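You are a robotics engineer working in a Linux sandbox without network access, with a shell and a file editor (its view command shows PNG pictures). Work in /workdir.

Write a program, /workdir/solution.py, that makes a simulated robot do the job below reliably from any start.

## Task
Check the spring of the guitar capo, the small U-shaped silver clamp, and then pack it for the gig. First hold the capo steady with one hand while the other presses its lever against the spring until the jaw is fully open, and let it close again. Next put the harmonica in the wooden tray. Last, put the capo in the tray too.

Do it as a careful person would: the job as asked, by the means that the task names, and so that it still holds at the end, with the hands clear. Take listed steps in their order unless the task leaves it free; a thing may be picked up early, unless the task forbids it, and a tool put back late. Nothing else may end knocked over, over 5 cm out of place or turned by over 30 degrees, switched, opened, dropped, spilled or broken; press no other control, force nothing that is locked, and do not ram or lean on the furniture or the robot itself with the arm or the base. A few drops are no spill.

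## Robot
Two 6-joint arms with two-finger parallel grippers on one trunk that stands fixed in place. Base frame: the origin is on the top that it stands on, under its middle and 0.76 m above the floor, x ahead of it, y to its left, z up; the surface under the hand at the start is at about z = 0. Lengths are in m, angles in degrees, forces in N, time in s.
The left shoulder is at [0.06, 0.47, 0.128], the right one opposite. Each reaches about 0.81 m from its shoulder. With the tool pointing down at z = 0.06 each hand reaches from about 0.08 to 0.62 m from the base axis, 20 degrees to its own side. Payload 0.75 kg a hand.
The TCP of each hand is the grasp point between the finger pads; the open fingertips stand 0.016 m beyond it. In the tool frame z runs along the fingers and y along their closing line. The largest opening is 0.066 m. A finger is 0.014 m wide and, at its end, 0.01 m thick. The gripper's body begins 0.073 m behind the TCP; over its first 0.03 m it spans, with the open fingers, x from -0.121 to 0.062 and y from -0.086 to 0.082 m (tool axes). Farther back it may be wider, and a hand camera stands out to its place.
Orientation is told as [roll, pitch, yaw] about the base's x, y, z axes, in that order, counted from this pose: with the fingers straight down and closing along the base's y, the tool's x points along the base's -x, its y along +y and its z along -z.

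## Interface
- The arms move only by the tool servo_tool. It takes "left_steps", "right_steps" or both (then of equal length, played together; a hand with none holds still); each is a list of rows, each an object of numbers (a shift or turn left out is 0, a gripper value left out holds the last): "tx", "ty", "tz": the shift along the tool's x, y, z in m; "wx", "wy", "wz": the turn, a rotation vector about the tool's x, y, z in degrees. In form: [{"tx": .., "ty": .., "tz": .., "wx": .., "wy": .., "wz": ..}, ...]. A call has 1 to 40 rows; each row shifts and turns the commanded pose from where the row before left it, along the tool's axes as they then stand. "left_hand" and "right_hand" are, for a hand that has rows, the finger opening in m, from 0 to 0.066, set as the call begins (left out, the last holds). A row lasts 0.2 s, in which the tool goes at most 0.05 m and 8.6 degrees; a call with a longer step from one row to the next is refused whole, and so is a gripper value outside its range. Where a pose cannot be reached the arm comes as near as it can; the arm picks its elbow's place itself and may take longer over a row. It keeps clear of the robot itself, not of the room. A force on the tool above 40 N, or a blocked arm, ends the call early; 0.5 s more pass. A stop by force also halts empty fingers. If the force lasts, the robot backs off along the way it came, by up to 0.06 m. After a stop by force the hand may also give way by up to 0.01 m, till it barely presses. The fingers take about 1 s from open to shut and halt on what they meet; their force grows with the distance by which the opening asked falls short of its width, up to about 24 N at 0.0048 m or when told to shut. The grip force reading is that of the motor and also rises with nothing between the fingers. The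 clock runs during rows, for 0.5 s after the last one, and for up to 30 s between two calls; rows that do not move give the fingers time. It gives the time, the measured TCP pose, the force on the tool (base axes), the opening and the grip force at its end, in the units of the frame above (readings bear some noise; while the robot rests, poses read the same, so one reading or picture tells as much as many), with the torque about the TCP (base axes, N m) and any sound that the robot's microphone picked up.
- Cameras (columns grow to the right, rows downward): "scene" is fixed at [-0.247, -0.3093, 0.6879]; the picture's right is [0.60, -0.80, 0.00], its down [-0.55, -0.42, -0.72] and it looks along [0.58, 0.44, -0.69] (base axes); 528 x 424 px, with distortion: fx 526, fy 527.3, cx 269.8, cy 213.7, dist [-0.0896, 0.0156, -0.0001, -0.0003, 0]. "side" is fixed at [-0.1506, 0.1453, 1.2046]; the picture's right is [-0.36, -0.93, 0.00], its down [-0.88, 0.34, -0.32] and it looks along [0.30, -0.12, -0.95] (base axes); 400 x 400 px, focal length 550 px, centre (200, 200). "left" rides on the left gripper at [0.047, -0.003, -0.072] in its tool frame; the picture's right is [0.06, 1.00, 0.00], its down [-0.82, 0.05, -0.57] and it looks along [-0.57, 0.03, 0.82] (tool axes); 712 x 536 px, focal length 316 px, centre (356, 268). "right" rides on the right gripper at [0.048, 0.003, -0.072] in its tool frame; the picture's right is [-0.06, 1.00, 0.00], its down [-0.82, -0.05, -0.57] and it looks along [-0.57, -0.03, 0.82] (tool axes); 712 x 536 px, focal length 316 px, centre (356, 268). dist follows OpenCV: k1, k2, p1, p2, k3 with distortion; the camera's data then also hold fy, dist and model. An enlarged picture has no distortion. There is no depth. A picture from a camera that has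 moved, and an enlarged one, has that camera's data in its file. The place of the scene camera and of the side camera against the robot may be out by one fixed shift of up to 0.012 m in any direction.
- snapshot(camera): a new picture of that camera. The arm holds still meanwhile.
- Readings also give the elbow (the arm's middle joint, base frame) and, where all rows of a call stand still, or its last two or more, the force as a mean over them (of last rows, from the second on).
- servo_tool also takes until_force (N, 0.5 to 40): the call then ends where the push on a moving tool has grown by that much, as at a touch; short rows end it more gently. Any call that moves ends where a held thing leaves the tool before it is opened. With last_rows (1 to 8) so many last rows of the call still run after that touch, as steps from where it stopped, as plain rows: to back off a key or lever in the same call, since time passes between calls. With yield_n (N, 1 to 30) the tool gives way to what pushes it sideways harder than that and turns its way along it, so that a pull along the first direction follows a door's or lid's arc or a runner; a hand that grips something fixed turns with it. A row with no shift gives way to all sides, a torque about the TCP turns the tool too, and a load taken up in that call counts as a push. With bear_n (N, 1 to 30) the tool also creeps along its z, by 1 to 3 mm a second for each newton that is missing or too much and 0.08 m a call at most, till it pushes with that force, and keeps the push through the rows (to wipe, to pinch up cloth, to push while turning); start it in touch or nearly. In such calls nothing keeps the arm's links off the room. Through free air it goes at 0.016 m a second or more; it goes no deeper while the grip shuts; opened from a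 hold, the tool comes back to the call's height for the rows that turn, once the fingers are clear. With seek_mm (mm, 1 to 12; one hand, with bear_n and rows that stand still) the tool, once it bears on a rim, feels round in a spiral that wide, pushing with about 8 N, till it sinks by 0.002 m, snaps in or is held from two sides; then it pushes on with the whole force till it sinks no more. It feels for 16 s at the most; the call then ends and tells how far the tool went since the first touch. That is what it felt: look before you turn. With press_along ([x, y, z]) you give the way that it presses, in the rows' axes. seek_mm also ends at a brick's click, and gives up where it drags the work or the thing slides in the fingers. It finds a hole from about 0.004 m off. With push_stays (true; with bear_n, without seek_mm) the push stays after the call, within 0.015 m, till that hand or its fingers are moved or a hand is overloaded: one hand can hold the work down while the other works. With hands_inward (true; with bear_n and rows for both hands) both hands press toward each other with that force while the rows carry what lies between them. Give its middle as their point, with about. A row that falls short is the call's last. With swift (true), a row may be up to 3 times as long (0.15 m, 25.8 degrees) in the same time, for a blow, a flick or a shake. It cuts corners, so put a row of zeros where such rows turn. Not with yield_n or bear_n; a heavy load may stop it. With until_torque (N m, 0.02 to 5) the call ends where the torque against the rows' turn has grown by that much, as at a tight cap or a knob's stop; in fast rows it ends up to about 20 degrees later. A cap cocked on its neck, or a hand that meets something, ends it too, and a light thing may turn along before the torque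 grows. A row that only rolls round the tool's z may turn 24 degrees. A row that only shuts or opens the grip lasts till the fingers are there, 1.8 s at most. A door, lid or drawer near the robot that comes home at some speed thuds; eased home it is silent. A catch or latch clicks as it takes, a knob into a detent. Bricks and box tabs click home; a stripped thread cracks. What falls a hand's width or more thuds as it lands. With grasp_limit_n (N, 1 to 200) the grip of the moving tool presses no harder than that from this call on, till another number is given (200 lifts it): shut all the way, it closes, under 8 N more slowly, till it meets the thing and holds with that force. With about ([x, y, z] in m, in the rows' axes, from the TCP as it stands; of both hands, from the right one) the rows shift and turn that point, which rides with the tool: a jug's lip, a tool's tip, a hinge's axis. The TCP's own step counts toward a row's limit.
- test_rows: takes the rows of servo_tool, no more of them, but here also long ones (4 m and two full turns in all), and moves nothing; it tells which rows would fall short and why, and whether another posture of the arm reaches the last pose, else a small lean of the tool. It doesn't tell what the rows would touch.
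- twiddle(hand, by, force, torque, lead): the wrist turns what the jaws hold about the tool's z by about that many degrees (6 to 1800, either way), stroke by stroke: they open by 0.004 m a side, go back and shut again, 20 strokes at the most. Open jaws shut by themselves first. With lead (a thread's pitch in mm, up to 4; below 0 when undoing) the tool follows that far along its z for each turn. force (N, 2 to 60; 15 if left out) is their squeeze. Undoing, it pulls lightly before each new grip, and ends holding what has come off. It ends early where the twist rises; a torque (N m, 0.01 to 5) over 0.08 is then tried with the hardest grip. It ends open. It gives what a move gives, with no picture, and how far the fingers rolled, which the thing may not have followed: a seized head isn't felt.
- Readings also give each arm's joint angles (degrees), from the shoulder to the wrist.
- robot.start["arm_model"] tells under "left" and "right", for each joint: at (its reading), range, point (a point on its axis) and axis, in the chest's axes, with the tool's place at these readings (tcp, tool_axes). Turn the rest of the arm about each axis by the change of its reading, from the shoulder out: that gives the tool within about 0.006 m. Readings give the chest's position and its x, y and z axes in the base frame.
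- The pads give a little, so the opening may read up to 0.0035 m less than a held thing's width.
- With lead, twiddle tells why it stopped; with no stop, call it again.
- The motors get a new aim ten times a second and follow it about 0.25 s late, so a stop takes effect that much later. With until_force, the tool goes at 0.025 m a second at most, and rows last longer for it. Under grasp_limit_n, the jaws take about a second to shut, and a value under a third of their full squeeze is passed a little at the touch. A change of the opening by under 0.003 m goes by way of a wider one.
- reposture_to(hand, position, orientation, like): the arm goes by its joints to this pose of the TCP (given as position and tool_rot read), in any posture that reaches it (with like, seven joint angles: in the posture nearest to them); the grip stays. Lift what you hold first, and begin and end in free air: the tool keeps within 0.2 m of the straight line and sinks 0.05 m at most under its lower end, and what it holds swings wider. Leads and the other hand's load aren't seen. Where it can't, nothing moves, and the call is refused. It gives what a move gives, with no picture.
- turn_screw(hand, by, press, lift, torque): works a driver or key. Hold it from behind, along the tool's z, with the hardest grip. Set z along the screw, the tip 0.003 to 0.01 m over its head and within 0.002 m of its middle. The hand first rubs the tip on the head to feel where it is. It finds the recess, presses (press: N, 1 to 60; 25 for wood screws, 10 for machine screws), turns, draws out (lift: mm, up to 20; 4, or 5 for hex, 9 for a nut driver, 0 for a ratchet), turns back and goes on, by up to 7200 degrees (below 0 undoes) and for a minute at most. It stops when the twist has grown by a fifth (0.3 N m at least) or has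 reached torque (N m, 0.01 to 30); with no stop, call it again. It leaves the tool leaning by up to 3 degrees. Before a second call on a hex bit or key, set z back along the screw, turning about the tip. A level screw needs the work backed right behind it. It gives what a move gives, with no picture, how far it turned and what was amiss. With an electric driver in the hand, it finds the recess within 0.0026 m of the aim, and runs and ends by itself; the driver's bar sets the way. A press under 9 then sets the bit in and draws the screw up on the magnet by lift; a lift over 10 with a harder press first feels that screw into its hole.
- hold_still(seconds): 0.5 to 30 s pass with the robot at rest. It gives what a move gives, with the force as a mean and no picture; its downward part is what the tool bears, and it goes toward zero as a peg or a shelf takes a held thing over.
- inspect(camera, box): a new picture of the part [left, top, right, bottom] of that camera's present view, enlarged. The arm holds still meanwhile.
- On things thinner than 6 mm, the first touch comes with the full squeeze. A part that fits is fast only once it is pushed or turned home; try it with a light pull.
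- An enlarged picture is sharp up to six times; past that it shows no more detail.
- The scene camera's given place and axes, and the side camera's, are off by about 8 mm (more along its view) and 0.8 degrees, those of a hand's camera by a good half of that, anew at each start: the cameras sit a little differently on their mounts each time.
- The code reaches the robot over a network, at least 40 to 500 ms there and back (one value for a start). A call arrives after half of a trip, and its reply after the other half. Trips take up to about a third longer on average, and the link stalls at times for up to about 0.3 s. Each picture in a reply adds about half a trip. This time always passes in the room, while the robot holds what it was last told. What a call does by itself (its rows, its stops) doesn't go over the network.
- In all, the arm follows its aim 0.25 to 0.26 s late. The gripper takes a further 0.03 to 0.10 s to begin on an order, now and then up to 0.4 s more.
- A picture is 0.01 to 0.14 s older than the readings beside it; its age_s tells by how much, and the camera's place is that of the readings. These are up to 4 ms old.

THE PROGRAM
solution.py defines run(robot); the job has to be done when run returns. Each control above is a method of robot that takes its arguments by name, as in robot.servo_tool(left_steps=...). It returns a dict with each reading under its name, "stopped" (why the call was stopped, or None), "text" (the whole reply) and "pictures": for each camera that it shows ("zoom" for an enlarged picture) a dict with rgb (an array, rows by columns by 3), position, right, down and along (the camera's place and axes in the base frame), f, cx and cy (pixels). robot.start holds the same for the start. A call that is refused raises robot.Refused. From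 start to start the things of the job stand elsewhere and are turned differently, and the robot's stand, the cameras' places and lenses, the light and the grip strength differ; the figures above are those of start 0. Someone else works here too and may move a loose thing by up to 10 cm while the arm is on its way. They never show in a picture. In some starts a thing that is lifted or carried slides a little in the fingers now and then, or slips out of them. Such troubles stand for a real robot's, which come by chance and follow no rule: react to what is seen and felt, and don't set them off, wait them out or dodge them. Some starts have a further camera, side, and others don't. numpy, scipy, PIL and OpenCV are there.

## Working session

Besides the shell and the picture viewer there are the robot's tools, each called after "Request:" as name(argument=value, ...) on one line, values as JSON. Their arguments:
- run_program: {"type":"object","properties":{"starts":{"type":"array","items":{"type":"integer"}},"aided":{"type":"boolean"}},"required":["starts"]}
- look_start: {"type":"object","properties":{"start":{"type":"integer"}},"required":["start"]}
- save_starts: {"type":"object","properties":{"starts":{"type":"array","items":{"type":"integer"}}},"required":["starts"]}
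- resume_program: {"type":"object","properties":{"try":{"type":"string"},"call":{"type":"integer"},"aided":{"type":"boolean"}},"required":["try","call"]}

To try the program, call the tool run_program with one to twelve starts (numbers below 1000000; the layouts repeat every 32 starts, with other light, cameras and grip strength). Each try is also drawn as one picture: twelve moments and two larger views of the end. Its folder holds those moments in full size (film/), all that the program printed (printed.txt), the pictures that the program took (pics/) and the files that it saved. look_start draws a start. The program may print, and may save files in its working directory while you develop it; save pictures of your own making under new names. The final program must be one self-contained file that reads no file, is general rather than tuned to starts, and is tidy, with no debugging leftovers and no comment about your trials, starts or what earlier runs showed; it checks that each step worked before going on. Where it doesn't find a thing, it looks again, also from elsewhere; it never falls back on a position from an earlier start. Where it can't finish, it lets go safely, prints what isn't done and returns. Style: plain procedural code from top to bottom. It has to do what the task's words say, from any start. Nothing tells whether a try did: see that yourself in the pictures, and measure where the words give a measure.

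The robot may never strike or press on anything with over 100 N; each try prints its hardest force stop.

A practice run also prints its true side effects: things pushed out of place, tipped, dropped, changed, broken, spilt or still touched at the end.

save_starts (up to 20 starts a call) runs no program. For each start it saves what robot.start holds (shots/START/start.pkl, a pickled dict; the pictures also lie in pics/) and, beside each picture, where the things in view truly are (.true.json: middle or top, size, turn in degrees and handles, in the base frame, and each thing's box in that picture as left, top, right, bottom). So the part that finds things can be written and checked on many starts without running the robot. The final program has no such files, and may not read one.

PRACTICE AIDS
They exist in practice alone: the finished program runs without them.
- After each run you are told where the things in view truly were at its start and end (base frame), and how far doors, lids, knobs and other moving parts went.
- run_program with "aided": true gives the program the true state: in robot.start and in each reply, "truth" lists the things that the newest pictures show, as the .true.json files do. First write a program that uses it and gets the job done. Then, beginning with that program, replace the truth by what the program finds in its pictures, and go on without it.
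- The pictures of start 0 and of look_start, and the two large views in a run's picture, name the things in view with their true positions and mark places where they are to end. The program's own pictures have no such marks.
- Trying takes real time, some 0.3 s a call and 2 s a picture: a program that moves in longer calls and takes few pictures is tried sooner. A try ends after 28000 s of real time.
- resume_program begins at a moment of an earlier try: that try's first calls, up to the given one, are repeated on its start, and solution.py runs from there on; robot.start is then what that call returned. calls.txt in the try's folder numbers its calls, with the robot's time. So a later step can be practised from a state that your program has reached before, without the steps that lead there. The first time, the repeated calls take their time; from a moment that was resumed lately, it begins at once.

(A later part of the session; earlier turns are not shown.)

Request:
run_program(starts=[14,10,12,15,16,19,20,21], aided=true)

```text
start 14: the program ran to its end; ended at 341 s after 110 calls; force stops 0; side effects: none; picture: runs/033_start14/film.png
truly, at the start (base frame, m): guitar capo middle [0.284, -0.05, 0.006], turned -115.0 degrees; capo jaw middle [0.272, -0.043, 0.006], turned to -0.0 degrees (shut 0.0, open 25.0); harmonica middle [0.099, 0.277, 0.011], turned 134.0 degrees; wooden tray top [0.17, 0.08, 0.006], turned 0.0 degrees; drive gain knob middle [0.166, -0.098, 0.043], turned to 135.0 degrees (shut 0.0, open 270.0); aa battery middle [0.3, 0.05, 0.007], turned 0.0 degrees; drive tone knob middle [0.166, -0.132, 0.043], turned to 135.0 degrees (shut 0.0, open 270.0); patch lead plug middle [0.199, -0.131, 0.018], turned -90.0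 degrees; patch lead middle [0.258, -0.175, 0.011]; wooden tray middle [0.17, 0.08, 0.023], turned 0.0 degrees; drive pedal middle [0.13, -0.115, 0.018], turned -90.0 degrees; drive pedal footswitch middle [0.094, -0.115, 0.046], slid to -0.0 (shut 0.0, open 0.002); echo time knob middle [0.166, -0.218, 0.043], turned to 135.0 degrees (shut 0.0, open 270.0); patch lead plug middle [0.199, -0.219, 0.018], turned -90.0 degrees; echo mix knob middle [0.166, -0.252, 0.043], turned to 135.0 degrees (shut 0.0, open 270.0); echo pedal middle [0.13, -0.235, 0.018], turned -90.0 degrees
truly, at the end (base frame, m): guitar capo middle [0.207, 0.06, 0.012], turned 7.0 degrees; capo jaw middle [0.208, 0.046, 0.012], turned to -0.0 degrees (shut 0.0, open 25.0); harmonica middle [0.141, 0.078, 0.017], turned -147.0 degrees; wooden tray top [0.17, 0.078, 0.006], turned -1.0 degrees; patch lead middle [0.258, -0.175, 0.011]; patch lead plug middle [0.199, -0.219, 0.018], turned -90.0 degrees; echo time knob middle [0.166, -0.218, 0.043], turned to 135.0 degrees (shut 0.0, open 270.0); echo mix knob middle [0.166, -0.252, 0.043], turned to 135.0 degrees (shut 0.0, open 270.0); patch lead plug middle [0.199, -0.131, 0.018], turned -90.0 degrees; drive tone knob middle [0.166, -0.132, 0.043], turned to 135.0 degrees (shut 0.0, open 270.0); drive gain knob middle [0.166, -0.098, 0.043], turned to 135.0 degrees (shut 0.0, open 270.0); echo pedal middle [0.13, -0.235, 0.018], turned -90.0 degrees; echo pedal footswitch middle [0.094, -0.235, 0.046], slid to -0.0 (shut 0.0, open 0.002); wooden tray middle [0.17, 0.078, 0.023], turned -1.0 degrees; aa battery middle [0.3, 0.05, 0.007], turned 0.0 degrees; drive pedal middle [0.13, -0.115, 0.018], turned -90.0 degrees
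truly, parts that move: capo jaw turns from 0 (shut) to 25 (open) degrees: -0 at the start, -0 to 25 on the way, -0 at the end; drive gain knob turns from 0 (shut) to 270 (open) degrees: 135 at the start, 135 to 135 on the way, 135 at the end; drive tone knob turns from 0 (shut) to 270 (open) degrees: 135 at the start, 135 to 135 on the way, 135 at the end; drive pedal footswitch slides from 0 (shut) to 2 (open) mm: -0 at the start, -0 to -0 on the way, -0 at the end; echo time knob turns from 0 (shut) to 270 (open) degrees: 135 at the start, 135 to 135 on the way, 135 at the end; echo mix knob turns from 0 (shut) to 270 (open) degrees: 135 at the start, 135 to 135 on the way, 135 at the end; echo pedal footswitch slides from 0 (shut) to 2 (open) mm: -0 at the start, -0 to -0 on the way, -0 at the end; power strip switch turns from -12 (shut) to 12 (open) degrees: 12 at the start, 12 to 12 on the way, 12 at the end
All done.

start 10: the program ran to its end; ended at 356 s after 109 calls; force stops 0; side effects: none; picture: runs/033_start10/film.png
truly, at the start (base frame, m): guitar capo middle [0.393, -0.214, 0.006], turned -124.0 degrees; capo jaw middle [0.381, -0.206, 0.006], turned to -0.0 degrees (shut 0.0, open 25.0); harmonica middle [0.278, 0.258, 0.011], turned 58.0 degrees; wooden tray top [0.17, 0.03, 0.006], turned 0.0 degrees; aa battery middle [0.3, 0.0, 0.007], turned 0.0 degrees; drive tone knob middle [0.166, -0.182, 0.043], turned to 135.0 degrees (shut 0.0, open 270.0); patch lead middle [0.258, -0.225, 0.011]; drive gain knob middle [0.166, -0.148, 0.043], turned to 135.0 degrees (shut 0.0, open 270.0); patch lead plug middle [0.199, -0.181, 0.018], turned -90.0 degrees; echo time knob middle [0.166, -0.268, 0.043], turned to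 135.0 degrees (shut 0.0, open 270.0); patch lead plug middle [0.199, -0.269, 0.018], turned -90.0 degrees; echo mix knob middle [0.166, -0.302, 0.043], turned to 135.0 degrees (shut 0.0, open 270.0); power strip switch middle [0.502, 0.365, 0.04], turned to 12.0 degrees (shut -12.0, open 12.0); drive pedal middle [0.13, -0.165, 0.018], turned -90.0 degrees; drive pedal footswitch middle [0.094, -0.165, 0.046], slid to -0.0 (shut 0.0, open 0.002); wooden tray middle [0.17, 0.03, 0.023], turned 0.0 degrees
truly, at the end (base frame, m): guitar capo middle [0.215, 0.004, 0.012], turned 11.0 degrees; capo jaw middle [0.217, -0.01, 0.012], turned to -0.0 degrees (shut 0.0, open 25.0); harmonica middle [0.144, 0.032, 0.017], turned -145.0 degrees; wooden tray top [0.17, 0.031, 0.006], turned 1.0 degrees; patch lead middle [0.258, -0.225, 0.011]; patch lead plug middle [0.199, -0.269, 0.018], turned -90.0 degrees; power strip switch middle [0.502, 0.365, 0.04], turned to 12.0 degrees (shut -12.0, open 12.0); patch lead plug middle [0.199, -0.181, 0.018], turned -90.0 degrees; echo time knob middle [0.166, -0.268, 0.043], turned to 135.0 degrees (shut 0.0, open 270.0); drive tone knob middle [0.166, -0.182, 0.043], turned to 135.0 degrees (shut 0.0, open 270.0); echo mix knob middle [0.166, -0.302, 0.043], turned to 135.0 degrees (shut 0.0, open 270.0); pick tin middle [0.27, 0.52, 0.012], turned 0.0 degrees; guitar pick middle [0.285, 0.521, 0.005], turned -180.0 degrees; drive gain knob middle [0.166, -0.148, 0.043], turned to 135.0 degrees (shut 0.0, open 270.0); guitar pick middle [0.255, 0.519, 0.005], turned 0.0 degrees; echo pedal middle [0.13, -0.285, 0.018], turned -90.0 degrees
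truly, parts that move: capo jaw turns from 0 (shut) to 25 (open) degrees: -0 at the start, -0 to 25 on the way, -0 at the end; drive tone knob turns from 0 (shut) to 270 (open) degrees: 135 at the start, 135 to 135 on the way, 135 at the end; drive gain knob turns from 0 (shut) to 270 (open) degrees: 135 at the start, 135 to 135 on the way, 135 at the end; echo time knob turns from 0 (shut) to 270 (open) degrees: 135 at the start, 135 to 135 on the way, 135 at the end; echo mix knob turns from 0 (shut) to 270 (open) degrees: 135 at the start, 135 to 135 on the way, 135 at the end; power strip switch turns from -12 (shut) to 12 (open) degrees: 12 at the start, 12 to 12 on the way, 12 at the end; drive pedal footswitch slides from 0 (shut) to 2 (open) mm: -0 at the start, -0 to -0 on the way, -0 at the end; echo pedal footswitch slides from 0 (shut) to 2 (open) mm: -0 at the start, -0 to -0 on the way, -0 at the end
All done.

start 12: the program ran to its end; ended at 620 s after 188 calls; force stops 0; side effects: none; picture: runs/033_start12/film.png
truly, at the start (base frame, m): guitar capo middle [0.418, -0.18, 0.006], turned -119.0 degrees; capo jaw middle [0.405, -0.173, 0.006], turned to -0.0 degrees (shut 0.0, open 25.0); harmonica middle [0.096, 0.249, 0.011], turned -54.0 degrees; wooden tray top [0.17, 0.03, 0.006], turned 0.0 degrees; patch lead middle [0.258, -0.225, 0.011]; patch lead plug middle [0.199, -0.181, 0.018], turned -90.0 degrees; drive gain knob middle [0.166, -0.148, 0.043], turned to 135.0 degrees (shut 0.0, open 270.0); drive tone knob middle [0.166, -0.182, 0.043], turned to 135.0 degrees (shut 0.0, open 270.0); aa battery middle [0.3, 0.0, 0.007], turned 0.0 degrees; patch lead plug middle [0.199, -0.269, 0.018], turned -90.0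 degrees; echo time knob middle [0.166, -0.268, 0.043], turned to 135.0 degrees (shut 0.0, open 270.0); drive pedal middle [0.13, -0.165, 0.018], turned -90.0 degrees; echo mix knob middle [0.166, -0.302, 0.043], turned to 135.0 degrees (shut 0.0, open 270.0); power strip switch middle [0.502, 0.365, 0.04], turned to 12.0 degrees (shut -12.0, open 12.0); wooden tray middle [0.17, 0.03, 0.023], turned 0.0 degrees; echo pedal middle [0.13, -0.285, 0.018], turned -90.0 degrees
truly, at the end (base frame, m): guitar capo middle [0.414, -0.117, 0.006], turned 6.0 degrees; capo jaw middle [0.415, -0.131, 0.006], turned to -0.0 degrees (shut 0.0, open 25.0); harmonica middle [0.096, 0.249, 0.011], turned -54.0 degrees; wooden tray top [0.17, 0.03, 0.006], turned 0.0 degrees; patch lead middle [0.258, -0.225, 0.011]; patch lead plug middle [0.199, -0.269, 0.018], turned -90.0 degrees; patch lead plug middle [0.199, -0.181, 0.018], turned -90.0 degrees; power strip switch middle [0.502, 0.365, 0.04], turned to 12.0 degrees (shut -12.0, open 12.0); echo time knob middle [0.166, -0.268, 0.043], turned to 135.0 degrees (shut 0.0, open 270.0); drive tone knob middle [0.166, -0.182, 0.043], turned to 135.0 degrees (shut 0.0, open 270.0); echo mix knob middle [0.166, -0.302, 0.043], turned to 135.0 degrees (shut 0.0, open 270.0); drive gain knob middle [0.166, -0.148, 0.043], turned to 135.0 degrees (shut 0.0, open 270.0); pick tin middle [0.27, 0.52, 0.012], turned 0.0 degrees; guitar pick middle [0.285, 0.521, 0.005], turned -180.0 degrees; guitar pick middle [0.255, 0.519, 0.005], turned 0.0 degrees; echo pedal middle [0.13, -0.285, 0.018], turned -90.0 degrees
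truly, parts that move: capo jaw turns from 0 (shut) to 25 (open) degrees: -0 at the start, -0 to 25 on the way, -0 at the end; drive gain knob turns from 0 (shut) to 270 (open) degrees: 135 at the start, 135 to 135 on the way, 135 at the end; drive tone knob turns from 0 (shut) to 270 (open) degrees: 135 at the start, 135 to 135 on the way, 135 at the end; echo time knob turns from 0 (shut) to 270 (open) degrees: 135 at the start, 135 to 135 on the way, 135 at the end; echo mix knob turns from 0 (shut) to 270 (open) degrees: 135 at the start, 135 to 135 on the way, 135 at the end; power strip switch turns from -12 (shut) to 12 (open) degrees: 12 at the start, 12 to 12 on the way, 12 at the end; drive pedal footswitch slides from 0 (shut) to 2 (open) mm: -0 at the start, -0 to -0 on the way, -0 at the end; echo pedal footswitch slides from 0 (shut) to 2 (open) mm: -0 at the start, -0 to -0 on the way, -0 at the end
Not done: put the harmonica in the tray; put the capo in the tray

start 15: the program ran to its end; ended at 288 s after 102 calls; force stops 0; side effects: none; picture: runs/033_start15/film.png
truly, at the start (base frame, m): guitar capo middle [0.328, -0.237, 0.006], turned 34.0 degrees; capo jaw middle [0.335, -0.249, 0.006], turned to -0.0 degrees (shut 0.0, open 25.0); harmonica middle [0.177, 0.209, 0.011], turned -48.0 degrees; wooden tray top [0.17, 0.03, 0.006], turned 0.0 degrees; aa battery middle [0.3, 0.0, 0.007], turned 0.0 degrees; patch lead middle [0.258, -0.225, 0.011]; drive tone knob middle [0.166, -0.182, 0.043], turned to 135.0 degrees (shut 0.0, open 270.0); drive gain knob middle [0.166, -0.148, 0.043], turned to 135.0 degrees (shut 0.0, open 270.0); patch lead plug middle [0.199, -0.181, 0.018], turned -90.0 degrees; echo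 time knob middle [0.166, -0.268, 0.043], turned to 135.0 degrees (shut 0.0, open 270.0); patch lead plug middle [0.199, -0.269, 0.018], turned -90.0 degrees; echo mix knob middle [0.166, -0.302, 0.043], turned to 135.0 degrees (shut 0.0, open 270.0); wooden tray middle [0.17, 0.03, 0.023], turned 0.0 degrees; drive pedal middle [0.13, -0.165, 0.018], turned -90.0 degrees; drive pedal footswitch middle [0.094, -0.165, 0.046], slid to -0.0 (shut 0.0, open 0.002); echo pedal middle [0.13, -0.285, 0.018], turned -90.0 degrees
truly, at the end (base frame, m): guitar capo middle [0.21, 0.008, 0.012], turned 0.0 degrees; capo jaw middle [0.21, -0.007, 0.012], turned to -0.0 degrees (shut 0.0, open 25.0); harmonica middle [0.141, 0.031, 0.017], turned 33.0 degrees; wooden tray top [0.17, 0.031, 0.006], turned 0.0 degrees; patch lead middle [0.258, -0.225, 0.011]; patch lead plug middle [0.199, -0.269, 0.018], turned -90.0 degrees; power strip switch middle [0.502, 0.365, 0.04], turned to 12.0 degrees (shut -12.0, open 12.0); patch lead plug middle [0.199, -0.181, 0.018], turned -90.0 degrees; echo time knob middle [0.166, -0.268, 0.043], turned to 135.0 degrees (shut 0.0, open 270.0); drive tone knob middle [0.166, -0.182, 0.043], turned to 135.0 degrees (shut 0.0, open 270.0); echo mix knob middle [0.166, -0.302, 0.043], turned to 135.0 degrees (shut 0.0, open 270.0); drive gain knob middle [0.166, -0.148, 0.043], turned to 135.0 degrees (shut 0.0, open 270.0); pick tin middle [0.27, 0.52, 0.012], turned 0.0 degrees; guitar pick middle [0.255, 0.519, 0.005], turned 0.0 degrees; echo pedal middle [0.13, -0.285, 0.018], turned -90.0 degrees; aa battery middle [0.3, 0.0, 0.007], turned 0.0 degrees
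truly, parts that move: capo jaw turns from 0 (shut) to 25 (open) degrees: -0 at the start, -0 to 25 on the way, -0 at the end; drive tone knob turns from 0 (shut) to 270 (open) degrees: 135 at the start, 135 to 135 on the way, 135 at the end; drive gain knob turns from 0 (shut) to 270 (open) degrees: 135 at the start, 135 to 135 on the way, 135 at the end; echo time knob turns from 0 (shut) to 270 (open) degrees: 135 at the start, 135 to 135 on the way, 135 at the end; echo mix knob turns from 0 (shut) to 270 (open) degrees: 135 at the start, 135 to 135 on the way, 135 at the end; drive pedal footswitch slides from 0 (shut) to 2 (open) mm: -0 at the start, -0 to -0 on the way, -0 at the end; echo pedal footswitch slides from 0 (shut) to 2 (open) mm: -0 at the start, -0 to -0 on the way, -0 at the end; power strip switch turns from -12 (shut) to 12 (open) degrees: 12 at the start, 12 to 12 on the way, 12 at the end
All done.

start 16: the program ran to its end; ended at 329 s after 110 calls; force stops 0; side effects: none; picture: runs/033_start16/film.png
truly, at the start (base frame, m): guitar capo middle [0.358, 0.004, 0.006], turned -12.0 degrees; capo jaw middle [0.355, -0.01, 0.006], turned to -0.0 degrees (shut 0.0, open 25.0); harmonica middle [0.168, 0.273, 0.011], turned 73.0 degrees; wooden tray top [0.17, 0.08, 0.006], turned 0.0 degrees; aa battery middle [0.3, 0.05, 0.007], turned 0.0 degrees; drive gain knob middle [0.166, -0.098, 0.043], turned to 135.0 degrees (shut 0.0, open 270.0); patch lead plug middle [0.199, -0.131, 0.018], turned -90.0 degrees; patch lead middle [0.258, -0.175, 0.011]; drive tone knob middle [0.166, -0.132, 0.043], turned to 135.0 degrees (shut 0.0, open 270.0); wooden tray middle [0.17, 0.08, 0.023], turned 0.0 degrees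; power strip switch middle [0.502, 0.415, 0.04], turned to 12.0 degrees (shut -12.0, open 12.0); drive pedal middle [0.13, -0.115, 0.018], turned -90.0 degrees; patch lead plug middle [0.199, -0.219, 0.018], turned -90.0 degrees; drive pedal footswitch middle [0.094, -0.115, 0.046], slid to -0.0 (shut 0.0, open 0.002); echo time knob middle [0.166, -0.218, 0.043], turned to 135.0 degrees (shut 0.0, open 270.0); echo mix knob middle [0.166, -0.252, 0.043], turned to 135.0 degrees (shut 0.0, open 270.0)
truly, at the end (base frame, m): guitar capo middle [0.218, 0.059, 0.012], turned -1.0 degrees; capo jaw middle [0.217, 0.044, 0.012], turned to -0.0 degrees (shut 0.0, open 25.0); harmonica middle [0.143, 0.071, 0.017], turned -148.0 degrees; wooden tray top [0.17, 0.076, 0.006], turned -1.0 degrees; patch lead middle [0.258, -0.175, 0.011]; patch lead plug middle [0.199, -0.219, 0.018], turned -90.0 degrees; echo mix knob middle [0.166, -0.252, 0.043], turned to 135.0 degrees (shut 0.0, open 270.0); echo time knob middle [0.166, -0.218, 0.043], turned to 135.0 degrees (shut 0.0, open 270.0); power strip switch middle [0.502, 0.415, 0.04], turned to 12.0 degrees (shut -12.0, open 12.0); patch lead plug middle [0.199, -0.131, 0.018], turned -90.0 degrees; drive tone knob middle [0.166, -0.132, 0.043], turned to 135.0 degrees (shut 0.0, open 270.0); drive gain knob middle [0.166, -0.098, 0.043], turned to 135.0 degrees (shut 0.0, open 270.0); echo pedal middle [0.13, -0.235, 0.018], turned -90.0 degrees; echo pedal footswitch middle [0.094, -0.235, 0.046], slid to -0.0 (shut 0.0, open 0.002); aa battery middle [0.3, 0.05, 0.007], turned 0.0 degrees; wooden tray middle [0.17, 0.076, 0.023], turned -1.0 degrees
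truly, parts that move: capo jaw turns from 0 (shut) to 25 (open) degrees: -0 at the start, -0 to 25 on the way, -0 at the end; drive gain knob turns from 0 (shut) to 270 (open) degrees: 135 at the start, 135 to 135 on the way, 135 at the end; drive tone knob turns from 0 (shut) to 270 (open) degrees: 135 at the start, 135 to 135 on the way, 135 at the end; power strip switch turns from -12 (shut) to 12 (open) degrees: 12 at the start, 12 to 12 on the way, 12 at the end; drive pedal footswitch slides from 0 (shut) to 2 (open) mm: -0 at the start, -0 to -0 on the way, -0 at the end; echo time knob turns from 0 (shut) to 270 (open) degrees: 135 at the start, 135 to 135 on the way, 135 at the end; echo mix knob turns from 0 (shut) to 270 (open) degrees: 135 at the start, 135 to 135 on the way, 135 at the end; echo pedal footswitch slides from 0 (shut) to 2 (open) mm: -0 at the start, -0 to -0 on the way, -0 at the end
All done.

start 19: the program ran to its end; ended at 327 s after 101 calls; force stops 0; side effects: none; picture: runs/033_start19/film.png
truly, at the start (base frame, m): guitar capo middle [0.387, -0.183, 0.006], turned 82.0 degrees; capo jaw middle [0.401, -0.185, 0.006], turned to -0.0 degrees (shut 0.0, open 25.0); harmonica middle [0.237, 0.384, 0.011], turned 99.0 degrees; wooden tray top [0.22, 0.08, 0.006], turned 0.0 degrees; drive gain knob middle [0.216, -0.098, 0.043], turned to 135.0 degrees (shut 0.0, open 270.0); drive tone knob middle [0.216, -0.132, 0.043], turned to 135.0 degrees (shut 0.0, open 270.0); patch lead plug middle [0.249, -0.131, 0.018], turned -90.0 degrees; drive pedal footswitch middle [0.144, -0.115, 0.046], slid to -0.0 (shut 0.0, open 0.002); echo time knob middle [0.216, -0.218, 0.043], turned to 135.0 degrees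 (shut 0.0, open 270.0); drive pedal middle [0.18, -0.115, 0.018], turned -90.0 degrees; patch lead middle [0.308, -0.175, 0.011]; echo mix knob middle [0.216, -0.252, 0.043], turned to 135.0 degrees (shut 0.0, open 270.0); patch lead plug middle [0.249, -0.219, 0.018], turned -90.0 degrees; wooden tray middle [0.22, 0.08, 0.023], turned 0.0 degrees; echo pedal footswitch middle [0.144, -0.235, 0.046], slid to -0.0 (shut 0.0, open 0.002); aa battery middle [0.35, 0.05, 0.007], turned 0.0 degrees
truly, at the end (base frame, m): guitar capo middle [0.274, 0.053, 0.012], turned -2.0 degrees; capo jaw middle [0.274, 0.039, 0.012], turned to -0.0 degrees (shut 0.0, open 25.0); harmonica middle [0.191, 0.077, 0.017], turned -147.0 degrees; wooden tray top [0.22, 0.079, 0.006], turned -1.0 degrees; patch lead middle [0.308, -0.175, 0.011]; patch lead plug middle [0.249, -0.219, 0.018], turned -90.0 degrees; echo mix knob middle [0.216, -0.252, 0.043], turned to 135.0 degrees (shut 0.0, open 270.0); echo time knob middle [0.216, -0.218, 0.043], turned to 135.0 degrees (shut 0.0, open 270.0); patch lead plug middle [0.249, -0.131, 0.018], turned -90.0 degrees; drive tone knob middle [0.216, -0.132, 0.043], turned to 135.0 degrees (shut 0.0, open 270.0); drive gain knob middle [0.216, -0.098, 0.043], turned to 135.0 degrees (shut 0.0, open 270.0); echo pedal middle [0.18, -0.235, 0.018], turned -90.0 degrees; echo pedal footswitch middle [0.144, -0.235, 0.046], slid to -0.0 (shut 0.0, open 0.002); drive pedal middle [0.18, -0.115, 0.018], turned -90.0 degrees; drive pedal footswitch middle [0.144, -0.115, 0.046], slid to -0.0 (shut 0.0, open 0.002); power strip switch middle [0.552, 0.415, 0.04], turned to 12.0 degrees (shut -12.0, open 12.0)
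truly, parts that move: capo jaw turns from 0 (shut) to 25 (open) degrees: -0 at the start, -0 to 25 on the way, -0 at the end; drive gain knob turns from 0 (shut) to 270 (open) degrees: 135 at the start, 135 to 135 on the way, 135 at the end; drive tone knob turns from 0 (shut) to 270 (open) degrees: 135 at the start, 135 to 135 on the way, 135 at the end; drive pedal footswitch slides from 0 (shut) to 2 (open) mm: -0 at the start, -0 to -0 on the way, -0 at the end; echo time knob turns from 0 (shut) to 270 (open) degrees: 135 at the start, 135 to 135 on the way, 135 at the end; echo mix knob turns from 0 (shut) to 270 (open) degrees: 135 at the start, 135 to 135 on the way, 135 at the end; echo pedal footswitch slides from 0 (shut) to 2 (open) mm: -0 at the start, -0 to -0 on the way, -0 at the end; power strip switch turns from -12 (shut) to 12 (open) degrees: 12 at the start, 12 to 12 on the way, 12 at the end
All done.

start 20: the program ran to its end; ended at 341 s after 120 calls; force stops 0; side effects: none; picture: runs/033_start20/film.png
truly, at the start (base frame, m): guitar capo middle [0.388, -0.054, 0.006], turned 63.0 degrees; capo jaw middle [0.4, -0.061, 0.006], turned to -0.0 degrees (shut 0.0, open 25.0); harmonica middle [0.288, 0.238, 0.011], turned -130.0 degrees; wooden tray top [0.17, 0.03, 0.006], turned 0.0 degrees; aa battery middle [0.3, 0.0, 0.007], turned 0.0 degrees; drive gain knob middle [0.166, -0.148, 0.043], turned to 135.0 degrees (shut 0.0, open 270.0); patch lead plug middle [0.199, -0.181, 0.018], turned -90.0 degrees; patch lead middle [0.258, -0.225, 0.011]; drive tone knob middle [0.166, -0.182, 0.043], turned to 135.0 degrees (shut 0.0, open 270.0); wooden tray middle [0.17, 0.03, 0.023], turned 0.0 degrees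; power strip switch middle [0.502, 0.365, 0.04], turned to 12.0 degrees (shut -12.0, open 12.0); drive pedal middle [0.13, -0.165, 0.018], turned -90.0 degrees; patch lead plug middle [0.199, -0.269, 0.018], turned -90.0 degrees; drive pedal footswitch middle [0.094, -0.165, 0.046], slid to -0.0 (shut 0.0, open 0.002); echo time knob middle [0.166, -0.268, 0.043], turned to 135.0 degrees (shut 0.0, open 270.0); echo mix knob middle [0.166, -0.302, 0.043], turned to 135.0 degrees (shut 0.0, open 270.0)
truly, at the end (base frame, m): guitar capo middle [0.215, 0.006, 0.012], turned 0.0 degrees; capo jaw middle [0.215, -0.009, 0.012], turned to -0.0 degrees (shut 0.0, open 25.0); harmonica middle [0.142, 0.031, 0.017], turned 32.0 degrees; wooden tray top [0.17, 0.03, 0.006], turned 0.0 degrees; patch lead middle [0.258, -0.225, 0.011]; patch lead plug middle [0.199, -0.269, 0.018], turned -90.0 degrees; power strip switch middle [0.502, 0.365, 0.04], turned to 12.0 degrees (shut -12.0, open 12.0); patch lead plug middle [0.199, -0.181, 0.018], turned -90.0 degrees; echo time knob middle [0.166, -0.268, 0.043], turned to 135.0 degrees (shut 0.0, open 270.0); drive tone knob middle [0.166, -0.182, 0.043], turned to 135.0 degrees (shut 0.0, open 270.0); echo mix knob middle [0.166, -0.302, 0.043], turned to 135.0 degrees (shut 0.0, open 270.0); drive gain knob middle [0.166, -0.148, 0.043], turned to 135.0 degrees (shut 0.0, open 270.0); pick tin middle [0.27, 0.52, 0.012], turned 0.0 degrees; echo pedal middle [0.13, -0.285, 0.018], turned -90.0 degrees; aa battery middle [0.3, 0.0, 0.007], turned 0.0 degrees; drive pedal middle [0.13, -0.165, 0.018], turned -90.0 degrees
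truly, parts that move: capo jaw turns from 0 (shut) to 25 (open) degrees: -0 at the start, -0 to 25 on the way, -0 at the end; drive gain knob turns from 0 (shut) to 270 (open) degrees: 135 at the start, 135 to 135 on the way, 135 at the end; drive tone knob turns from 0 (shut) to 270 (open) degrees: 135 at the start, 135 to 135 on the way, 135 at the end; power strip switch turns from -12 (shut) to 12 (open) degrees: 12 at the start, 12 to 12 on the way, 12 at the end; drive pedal footswitch slides from 0 (shut) to 2 (open) mm: -0 at the start, -0 to -0 on the way, -0 at the end; echo time knob turns from 0 (shut) to 270 (open) degrees: 135 at the start, 135 to 135 on the way, 135 at the end; echo mix knob turns from 0 (shut) to 270 (open) degrees: 135 at the start, 135 to 135 on the way, 135 at the end; echo pedal footswitch slides from 0 (shut) to 2 (open) mm: -0 at the start, -0 to -0 on the way, -0 at the end
All done.

start 21: the program ran to its end; ended at 336 s after 119 calls; force stops 0; side effects: none; picture: runs/033_start21/film.png
truly, at the start (base frame, m): guitar capo middle [0.427, -0.24, 0.006], turned -14.0 degrees; capo jaw middle [0.423, -0.254, 0.006], turned to -0.0 degrees (shut 0.0, open 25.0); harmonica middle [0.174, 0.23, 0.011], turned 53.0 degrees; wooden tray top [0.22, 0.03, 0.006], turned 0.0 degrees; aa battery middle [0.35, 0.0, 0.007], turned 0.0 degrees; wooden tray middle [0.22, 0.03, 0.023], turned 0.0 degrees; drive tone knob middle [0.216, -0.182, 0.043], turned to 135.0 degrees (shut 0.0, open 270.0); drive gain knob middle [0.216, -0.148, 0.043], turned to 135.0 degrees (shut 0.0, open 270.0); patch lead plug middle [0.249, -0.181, 0.018], turned -90.0 degrees; echo time knob middle [0.216, -0.268, 0.043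], turned to 135.0 degrees (shut 0.0, open 270.0); patch lead middle [0.308, -0.225, 0.011]; echo mix knob middle [0.216, -0.302, 0.043], turned to 135.0 degrees (shut 0.0, open 270.0); patch lead plug middle [0.249, -0.269, 0.018], turned -90.0 degrees; drive pedal footswitch middle [0.144, -0.165, 0.046], slid to -0.0 (shut 0.0, open 0.002); drive pedal middle [0.18, -0.165, 0.018], turned -90.0 degrees; echo pedal footswitch middle [0.144, -0.285, 0.046], slid to -0.0 (shut 0.0, open 0.002)
truly, at the end (base frame, m): guitar capo middle [0.282, 0.02, 0.012], turned 81.0 degrees; capo jaw middle [0.296, 0.017, 0.012], turned to -0.0 degrees (shut 0.0, open 25.0); harmonica middle [0.188, 0.029, 0.017], turned -147.0 degrees; wooden tray top [0.22, 0.03, 0.006], turned 0.0 degrees; patch lead middle [0.308, -0.225, 0.011]; patch lead plug middle [0.249, -0.269, 0.018], turned -90.0 degrees; echo time knob middle [0.216, -0.268, 0.043], turned to 135.0 degrees (shut 0.0, open 270.0); patch lead plug middle [0.249, -0.181, 0.018], turned -90.0 degrees; drive tone knob middle [0.216, -0.182, 0.043], turned to 135.0 degrees (shut 0.0, open 270.0); echo mix knob middle [0.216, -0.302, 0.043], turned to 135.0 degrees (shut 0.0, open 270.0); drive gain knob middle [0.216, -0.148, 0.043], turned to 135.0 degrees (shut 0.0, open 270.0); echo pedal middle [0.18, -0.285, 0.018], turned -90.0 degrees; pick tin middle [0.32, 0.52, 0.012], turned 0.0 degrees; guitar pick middle [0.335, 0.521, 0.005], turned -180.0 degrees; guitar pick middle [0.305, 0.519, 0.005], turned 0.0 degrees; drive pedal middle [0.18, -0.165, 0.018], turned -90.0 degrees
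truly, parts that move: capo jaw turns from 0 (shut) to 25 (open) degrees: -0 at the start, -0 to 25 on the way, -0 at the end; drive tone knob turns from 0 (shut) to 270 (open) degrees: 135 at the start, 135 to 135 on the way, 135 at the end; drive gain knob turns from 0 (shut) to 270 (open) degrees: 135 at the start, 135 to 135 on the way, 135 at the end; echo time knob turns from 0 (shut) to 270 (open) degrees: 135 at the start, 135 to 135 on the way, 135 at the end; echo mix knob turns from 0 (shut) to 270 (open) degrees: 135 at the start, 135 to 135 on the way, 135 at the end; drive pedal footswitch slides from 0 (shut) to 2 (open) mm: -0 at the start, -0 to -0 on the way, -0 at the end; echo pedal footswitch slides from 0 (shut) to 2 (open) mm: -0 at the start, -0 to -0 on the way, -0 at the end; power strip switch turns from -12 (shut) to 12 (open) degrees: 12 at the start, 12 to 12 on the way, 12 at the end
All done.
```

```bash
cd /workdir; python rep.py 033 | cut -c1-250; python pr.py $(cd runs; ls -d 033*) | cut -c1-200;  grep "GAP" runs/033*/log.txt | sed 's/  */ /g' | cut -c1-100 | head
```

```text
runs/033_start10 | t 355.6 search 5 downF 1 enter 1 enterF 0 trayF 0 setdown 2 seenF 0 jaw ['25.3', '0.92']
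   m t:.15 .84 .84 c:.71 .80 .86 h:.12 .27 .72 | in tray (-17.3 -10.3 33.5) (37.6 -37.0 11.0)
   press first 3.8 max 19.2/26.6 last 4.1/8.1  held x/z/tilt 11/17/-0 12/18/-1 12/18/-1 -4/24/0 -4/24/-0 -4/25/-2 11/16/-2 12/17/-3
runs/033_start12 | t 619.7 search 12 downF 9 enter 1 enterF 0 trayF 0 setdown 1 seenF 1 jaw ['28.1', '1.64']
   m t:.90 .91 .91 c:.10 .20 .53 h:.43 .44 .44 | in tray
   press first 3.9 max 19.2/26.6 last 4.2/8.0  held x/z/tilt 12/18/-1 11/21/-8 11/22/-9
runs/033_start14 | t 340.7 search 5 downF 1 enter 1 enterF 0 trayF 0 setdown 2 seenF 0 jaw ['22.8', '23.4', '1.19']
   m t:.00 .13 .85 c:.81 .85 .85 h:.46 .58 .68 | in tray (-34.9 -0.1 33.3) (32.0 -23.2 7.1)
   press first 4.4 max 22.4/33.2 last 5.4/8.0  held x/z/tilt 13/18/-6 13/19/-6 13/18/-4 -2/26/0 2/25/1 0/26/0 13/19/-5 14/19/-6
runs/033_start15 | t 287.7 search 4 downF 0 enter 1 enterF 0 trayF 0 setdown 2 seenF 0 jaw ['24.2', '-0.2']
   m t:.80 .80 .84 c:.78 .81 .83 h:.72 .74 .77 | in tray (-27.1 0.0 32.5) (35.4 -39.4 0.7)
   press first 3.9 max 19.4/26.6 last 8.1/8.0  held x/z/tilt 16/17/-6 15/16/-5 15/16/-5 -4/25/-1 -4/24/-1 0/26/1 15/17/-4 15/17/-4
runs/033_start16 | t 328.6 search 4 downF 0 enter 1 enterF 0 trayF 0 setdown 2 seenF 0 jaw ['18.7', '20.9', '25.6', '3.86']
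   m t:.02 .07 .85 c:.69 .77 .78 h:.81 .86 .87 | in tray (-25.5 3.7 32.2) (50.2 -35.4 1.0)
   press first 3.5 max 20.2/36.5 last 4.0/8.0  held x/z/tilt 10/18/-3 11/18/-4 10/18/-3 -2/24/1 -3/24/1 -3/24/2 7/18/9 7/17/10
runs/033_start19 | t 327.1 search 4 downF 0 enter 1 enterF 0 trayF 0 setdown 2 seenF 0 jaw ['24.4', '1.14']
   m t:.81 .81 .86 c:.84 .85 .85 h:.77 .85 .86 | in tray (-27.3 -5.8 32.9) (48.1 -20.7 -1.2)
   press first 2.9 max 19.0/29.9 last 3.4/8.0  held x/z/tilt 9/19/-1 9/19/-2 9/19/-1 -4/26/-1 -4/26/-1 -3/26/-2 8/20/-2 10/19/-3
runs/033_start20 | t 341.0 search 4 downF 0 enter 1 enterF 0 trayF 0 setdown 2 seenF 0 jaw ['27.4', '3.40']
   m t:.55 .73 .85 c:.78 .78 .81 h:.74 .77 .79 | in tray (-25.6 1.0 32.0) (35.6 -41.4 1.6)
   press first 4.5 max 20.4/29.9 last 7.4/8.0  held x/z/tilt 12/18/-2 13/18/-1 12/18/-1 -3/24/-1 -3/28/-1 -2/31/-2 10/19/5 11/19/5
runs/033_start21 | t 336.1 search 5 downF 1 enter 1 enterF 0 trayF 0 setdown 2 seenF 0 jaw ['27.2', '2.52']
   m t:.31 .63 .74 c:.06 .29 .61 h:.71 .74 .85 | in tray (-37.8 -13.7 32.2) (57.5 -12.7 79.8)
   press first 4.4 max 20.6/29.9 last 4.3/8.1  held x/z/tilt 11/18/-2 13/17/-4 12/18/-2 -5/26/-3 -4/25/-2 -5/26/-2 9/18/6 10/17/4
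== 033_start10
114.3 -11(1 -0 0) . . -29(0 -0 2) . True
    8/4 14/9 20/15 23/18 THUD 27/19 A=25.3 19/14 16/13 12/7 8/7 0/0 8/4 0/0 
    leave -18(2 -0 1) 
== 033_start12
168.7 -11(2 -2 -1) . -29(8 6 2) . . . . -29(6 6 2) . . . . -29(7 6 3) . . . . -30(8 6 5) . . . -30(6 6 1) . . . . -29(4 4 0) . . . -29(4 4 1) . . . -30(0 -0 1) . True
    8/4 14/9 20/15 23/18 27/19 THUD A=28.1 19/14 16/13 12/7 8/8 0/0 8/4 0/0 
    leave -17(1 -1 -0) 
== 033_start14
115.7 -18(-0 -0 -1) -36(2 1 0) . True
    8/4 14/9 20/15 23/18 27/20 THUD 30/21 A=22.8 33/22 A=23.4 22/18 18/13 13/9 8/5 0/0 
    leave -24(-1 -1 -2) 
== 033_start15
104.5 -3(-0 -1 -1) -21(4 3 2) . . . . -22(-1 -1 4) . . True
    8/4 14/10 20/14 23/18 THUD 27/19 A=24.2 19/14 16/14 12/8 8/8 0/0 
    leave -10(0 1 -7) 
== 033_start16
110.1 -15(0 -0 -1) -32(6 6 4) . . . -34(5 3 3) . . . -34(-1 3 3) . True
    8/4 14/9 20/14 23/16 27/19 THUD 30/20 A=18.7 33/20 A=20.9 36/20 A=25.6 20/14 16/11 12/10 8/4 0/0 
    leave -25(-0 0 -5) 
== 033_start19
119.4 -19(0 1 -2) . -37(-2 -1 3) . True
    8/3 14/8 20/14 23/16 27/18 THUD 30/19 A=24.4 19/13 15/9 12/7 8/3 0/0 
    leave -27(0 0 -6) 
== 033_start20
106.1 -13(1 -1 1) . . -30(6 3 8) . . . -31(2 4 1) . . . . -31(0 3 2) . . -31(4 4 3) . . . -31(2 5 4) . . -31(2 3 3) . . . -31(3 4 4) . . -31(0 1 3) . True
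    8/4 14/10 20/15 23/17 27/19 THUD 30/20 A=27.4 20/16 16/14 12/8 8/7 0/0 
    leave -21(-0 -1 -3) 
== 033_start21
144.4 -11(-1 -1 -1) . -29(6 3 4) . . . -30(6 3 3) . . -30(-2 2 1) . True
    8/4 14/10 20/15 23/17 27/20 THUD 30/21 A=27.2 21/16 16/15 12/8 8/8 0/0 8/4 0/0 
    leave -18(0 -1 -2) 
runs/033_start12/log.txt: 122.6 GAP right 348 low 30
runs/033_start12/log.txt: 289.4 GAP right 120 low 29
```

```bash
cd /workdir; wc -l dev/*.py; ls runs | tail -20
```

```text
   42 dev/base.py
   85 dev/dbg.py
  121 dev/find.py
  272 dev/job.py
   45 dev/kin.py
   93 dev/models.py
  242 dev/motion.py
   15 dev/p1.py
   10 dev/p10.py
   22 dev/p11.py
   20 dev/p12.py
   38 dev/p13.py
   35 dev/p2.py
   16 dev/p3.py
   29 dev/p4.py
   61 dev/p5.py
   30 dev/p6.py
   47 dev/p7.py
   35 dev/p8.py
    9 dev/p9.py
  165 dev/pick.py
   95 dev/vision.py
  100 dev/x.py
 1627 total
027_start14
027_start2
027_start8
028_start10
028_start14
028_start2
028_start8
029_start8
030_start8
031_start8
032_start10
032_start14
033_start10
033_start12
033_start14
033_start15
033_start16
033_start19
033_start20
033_start21
```

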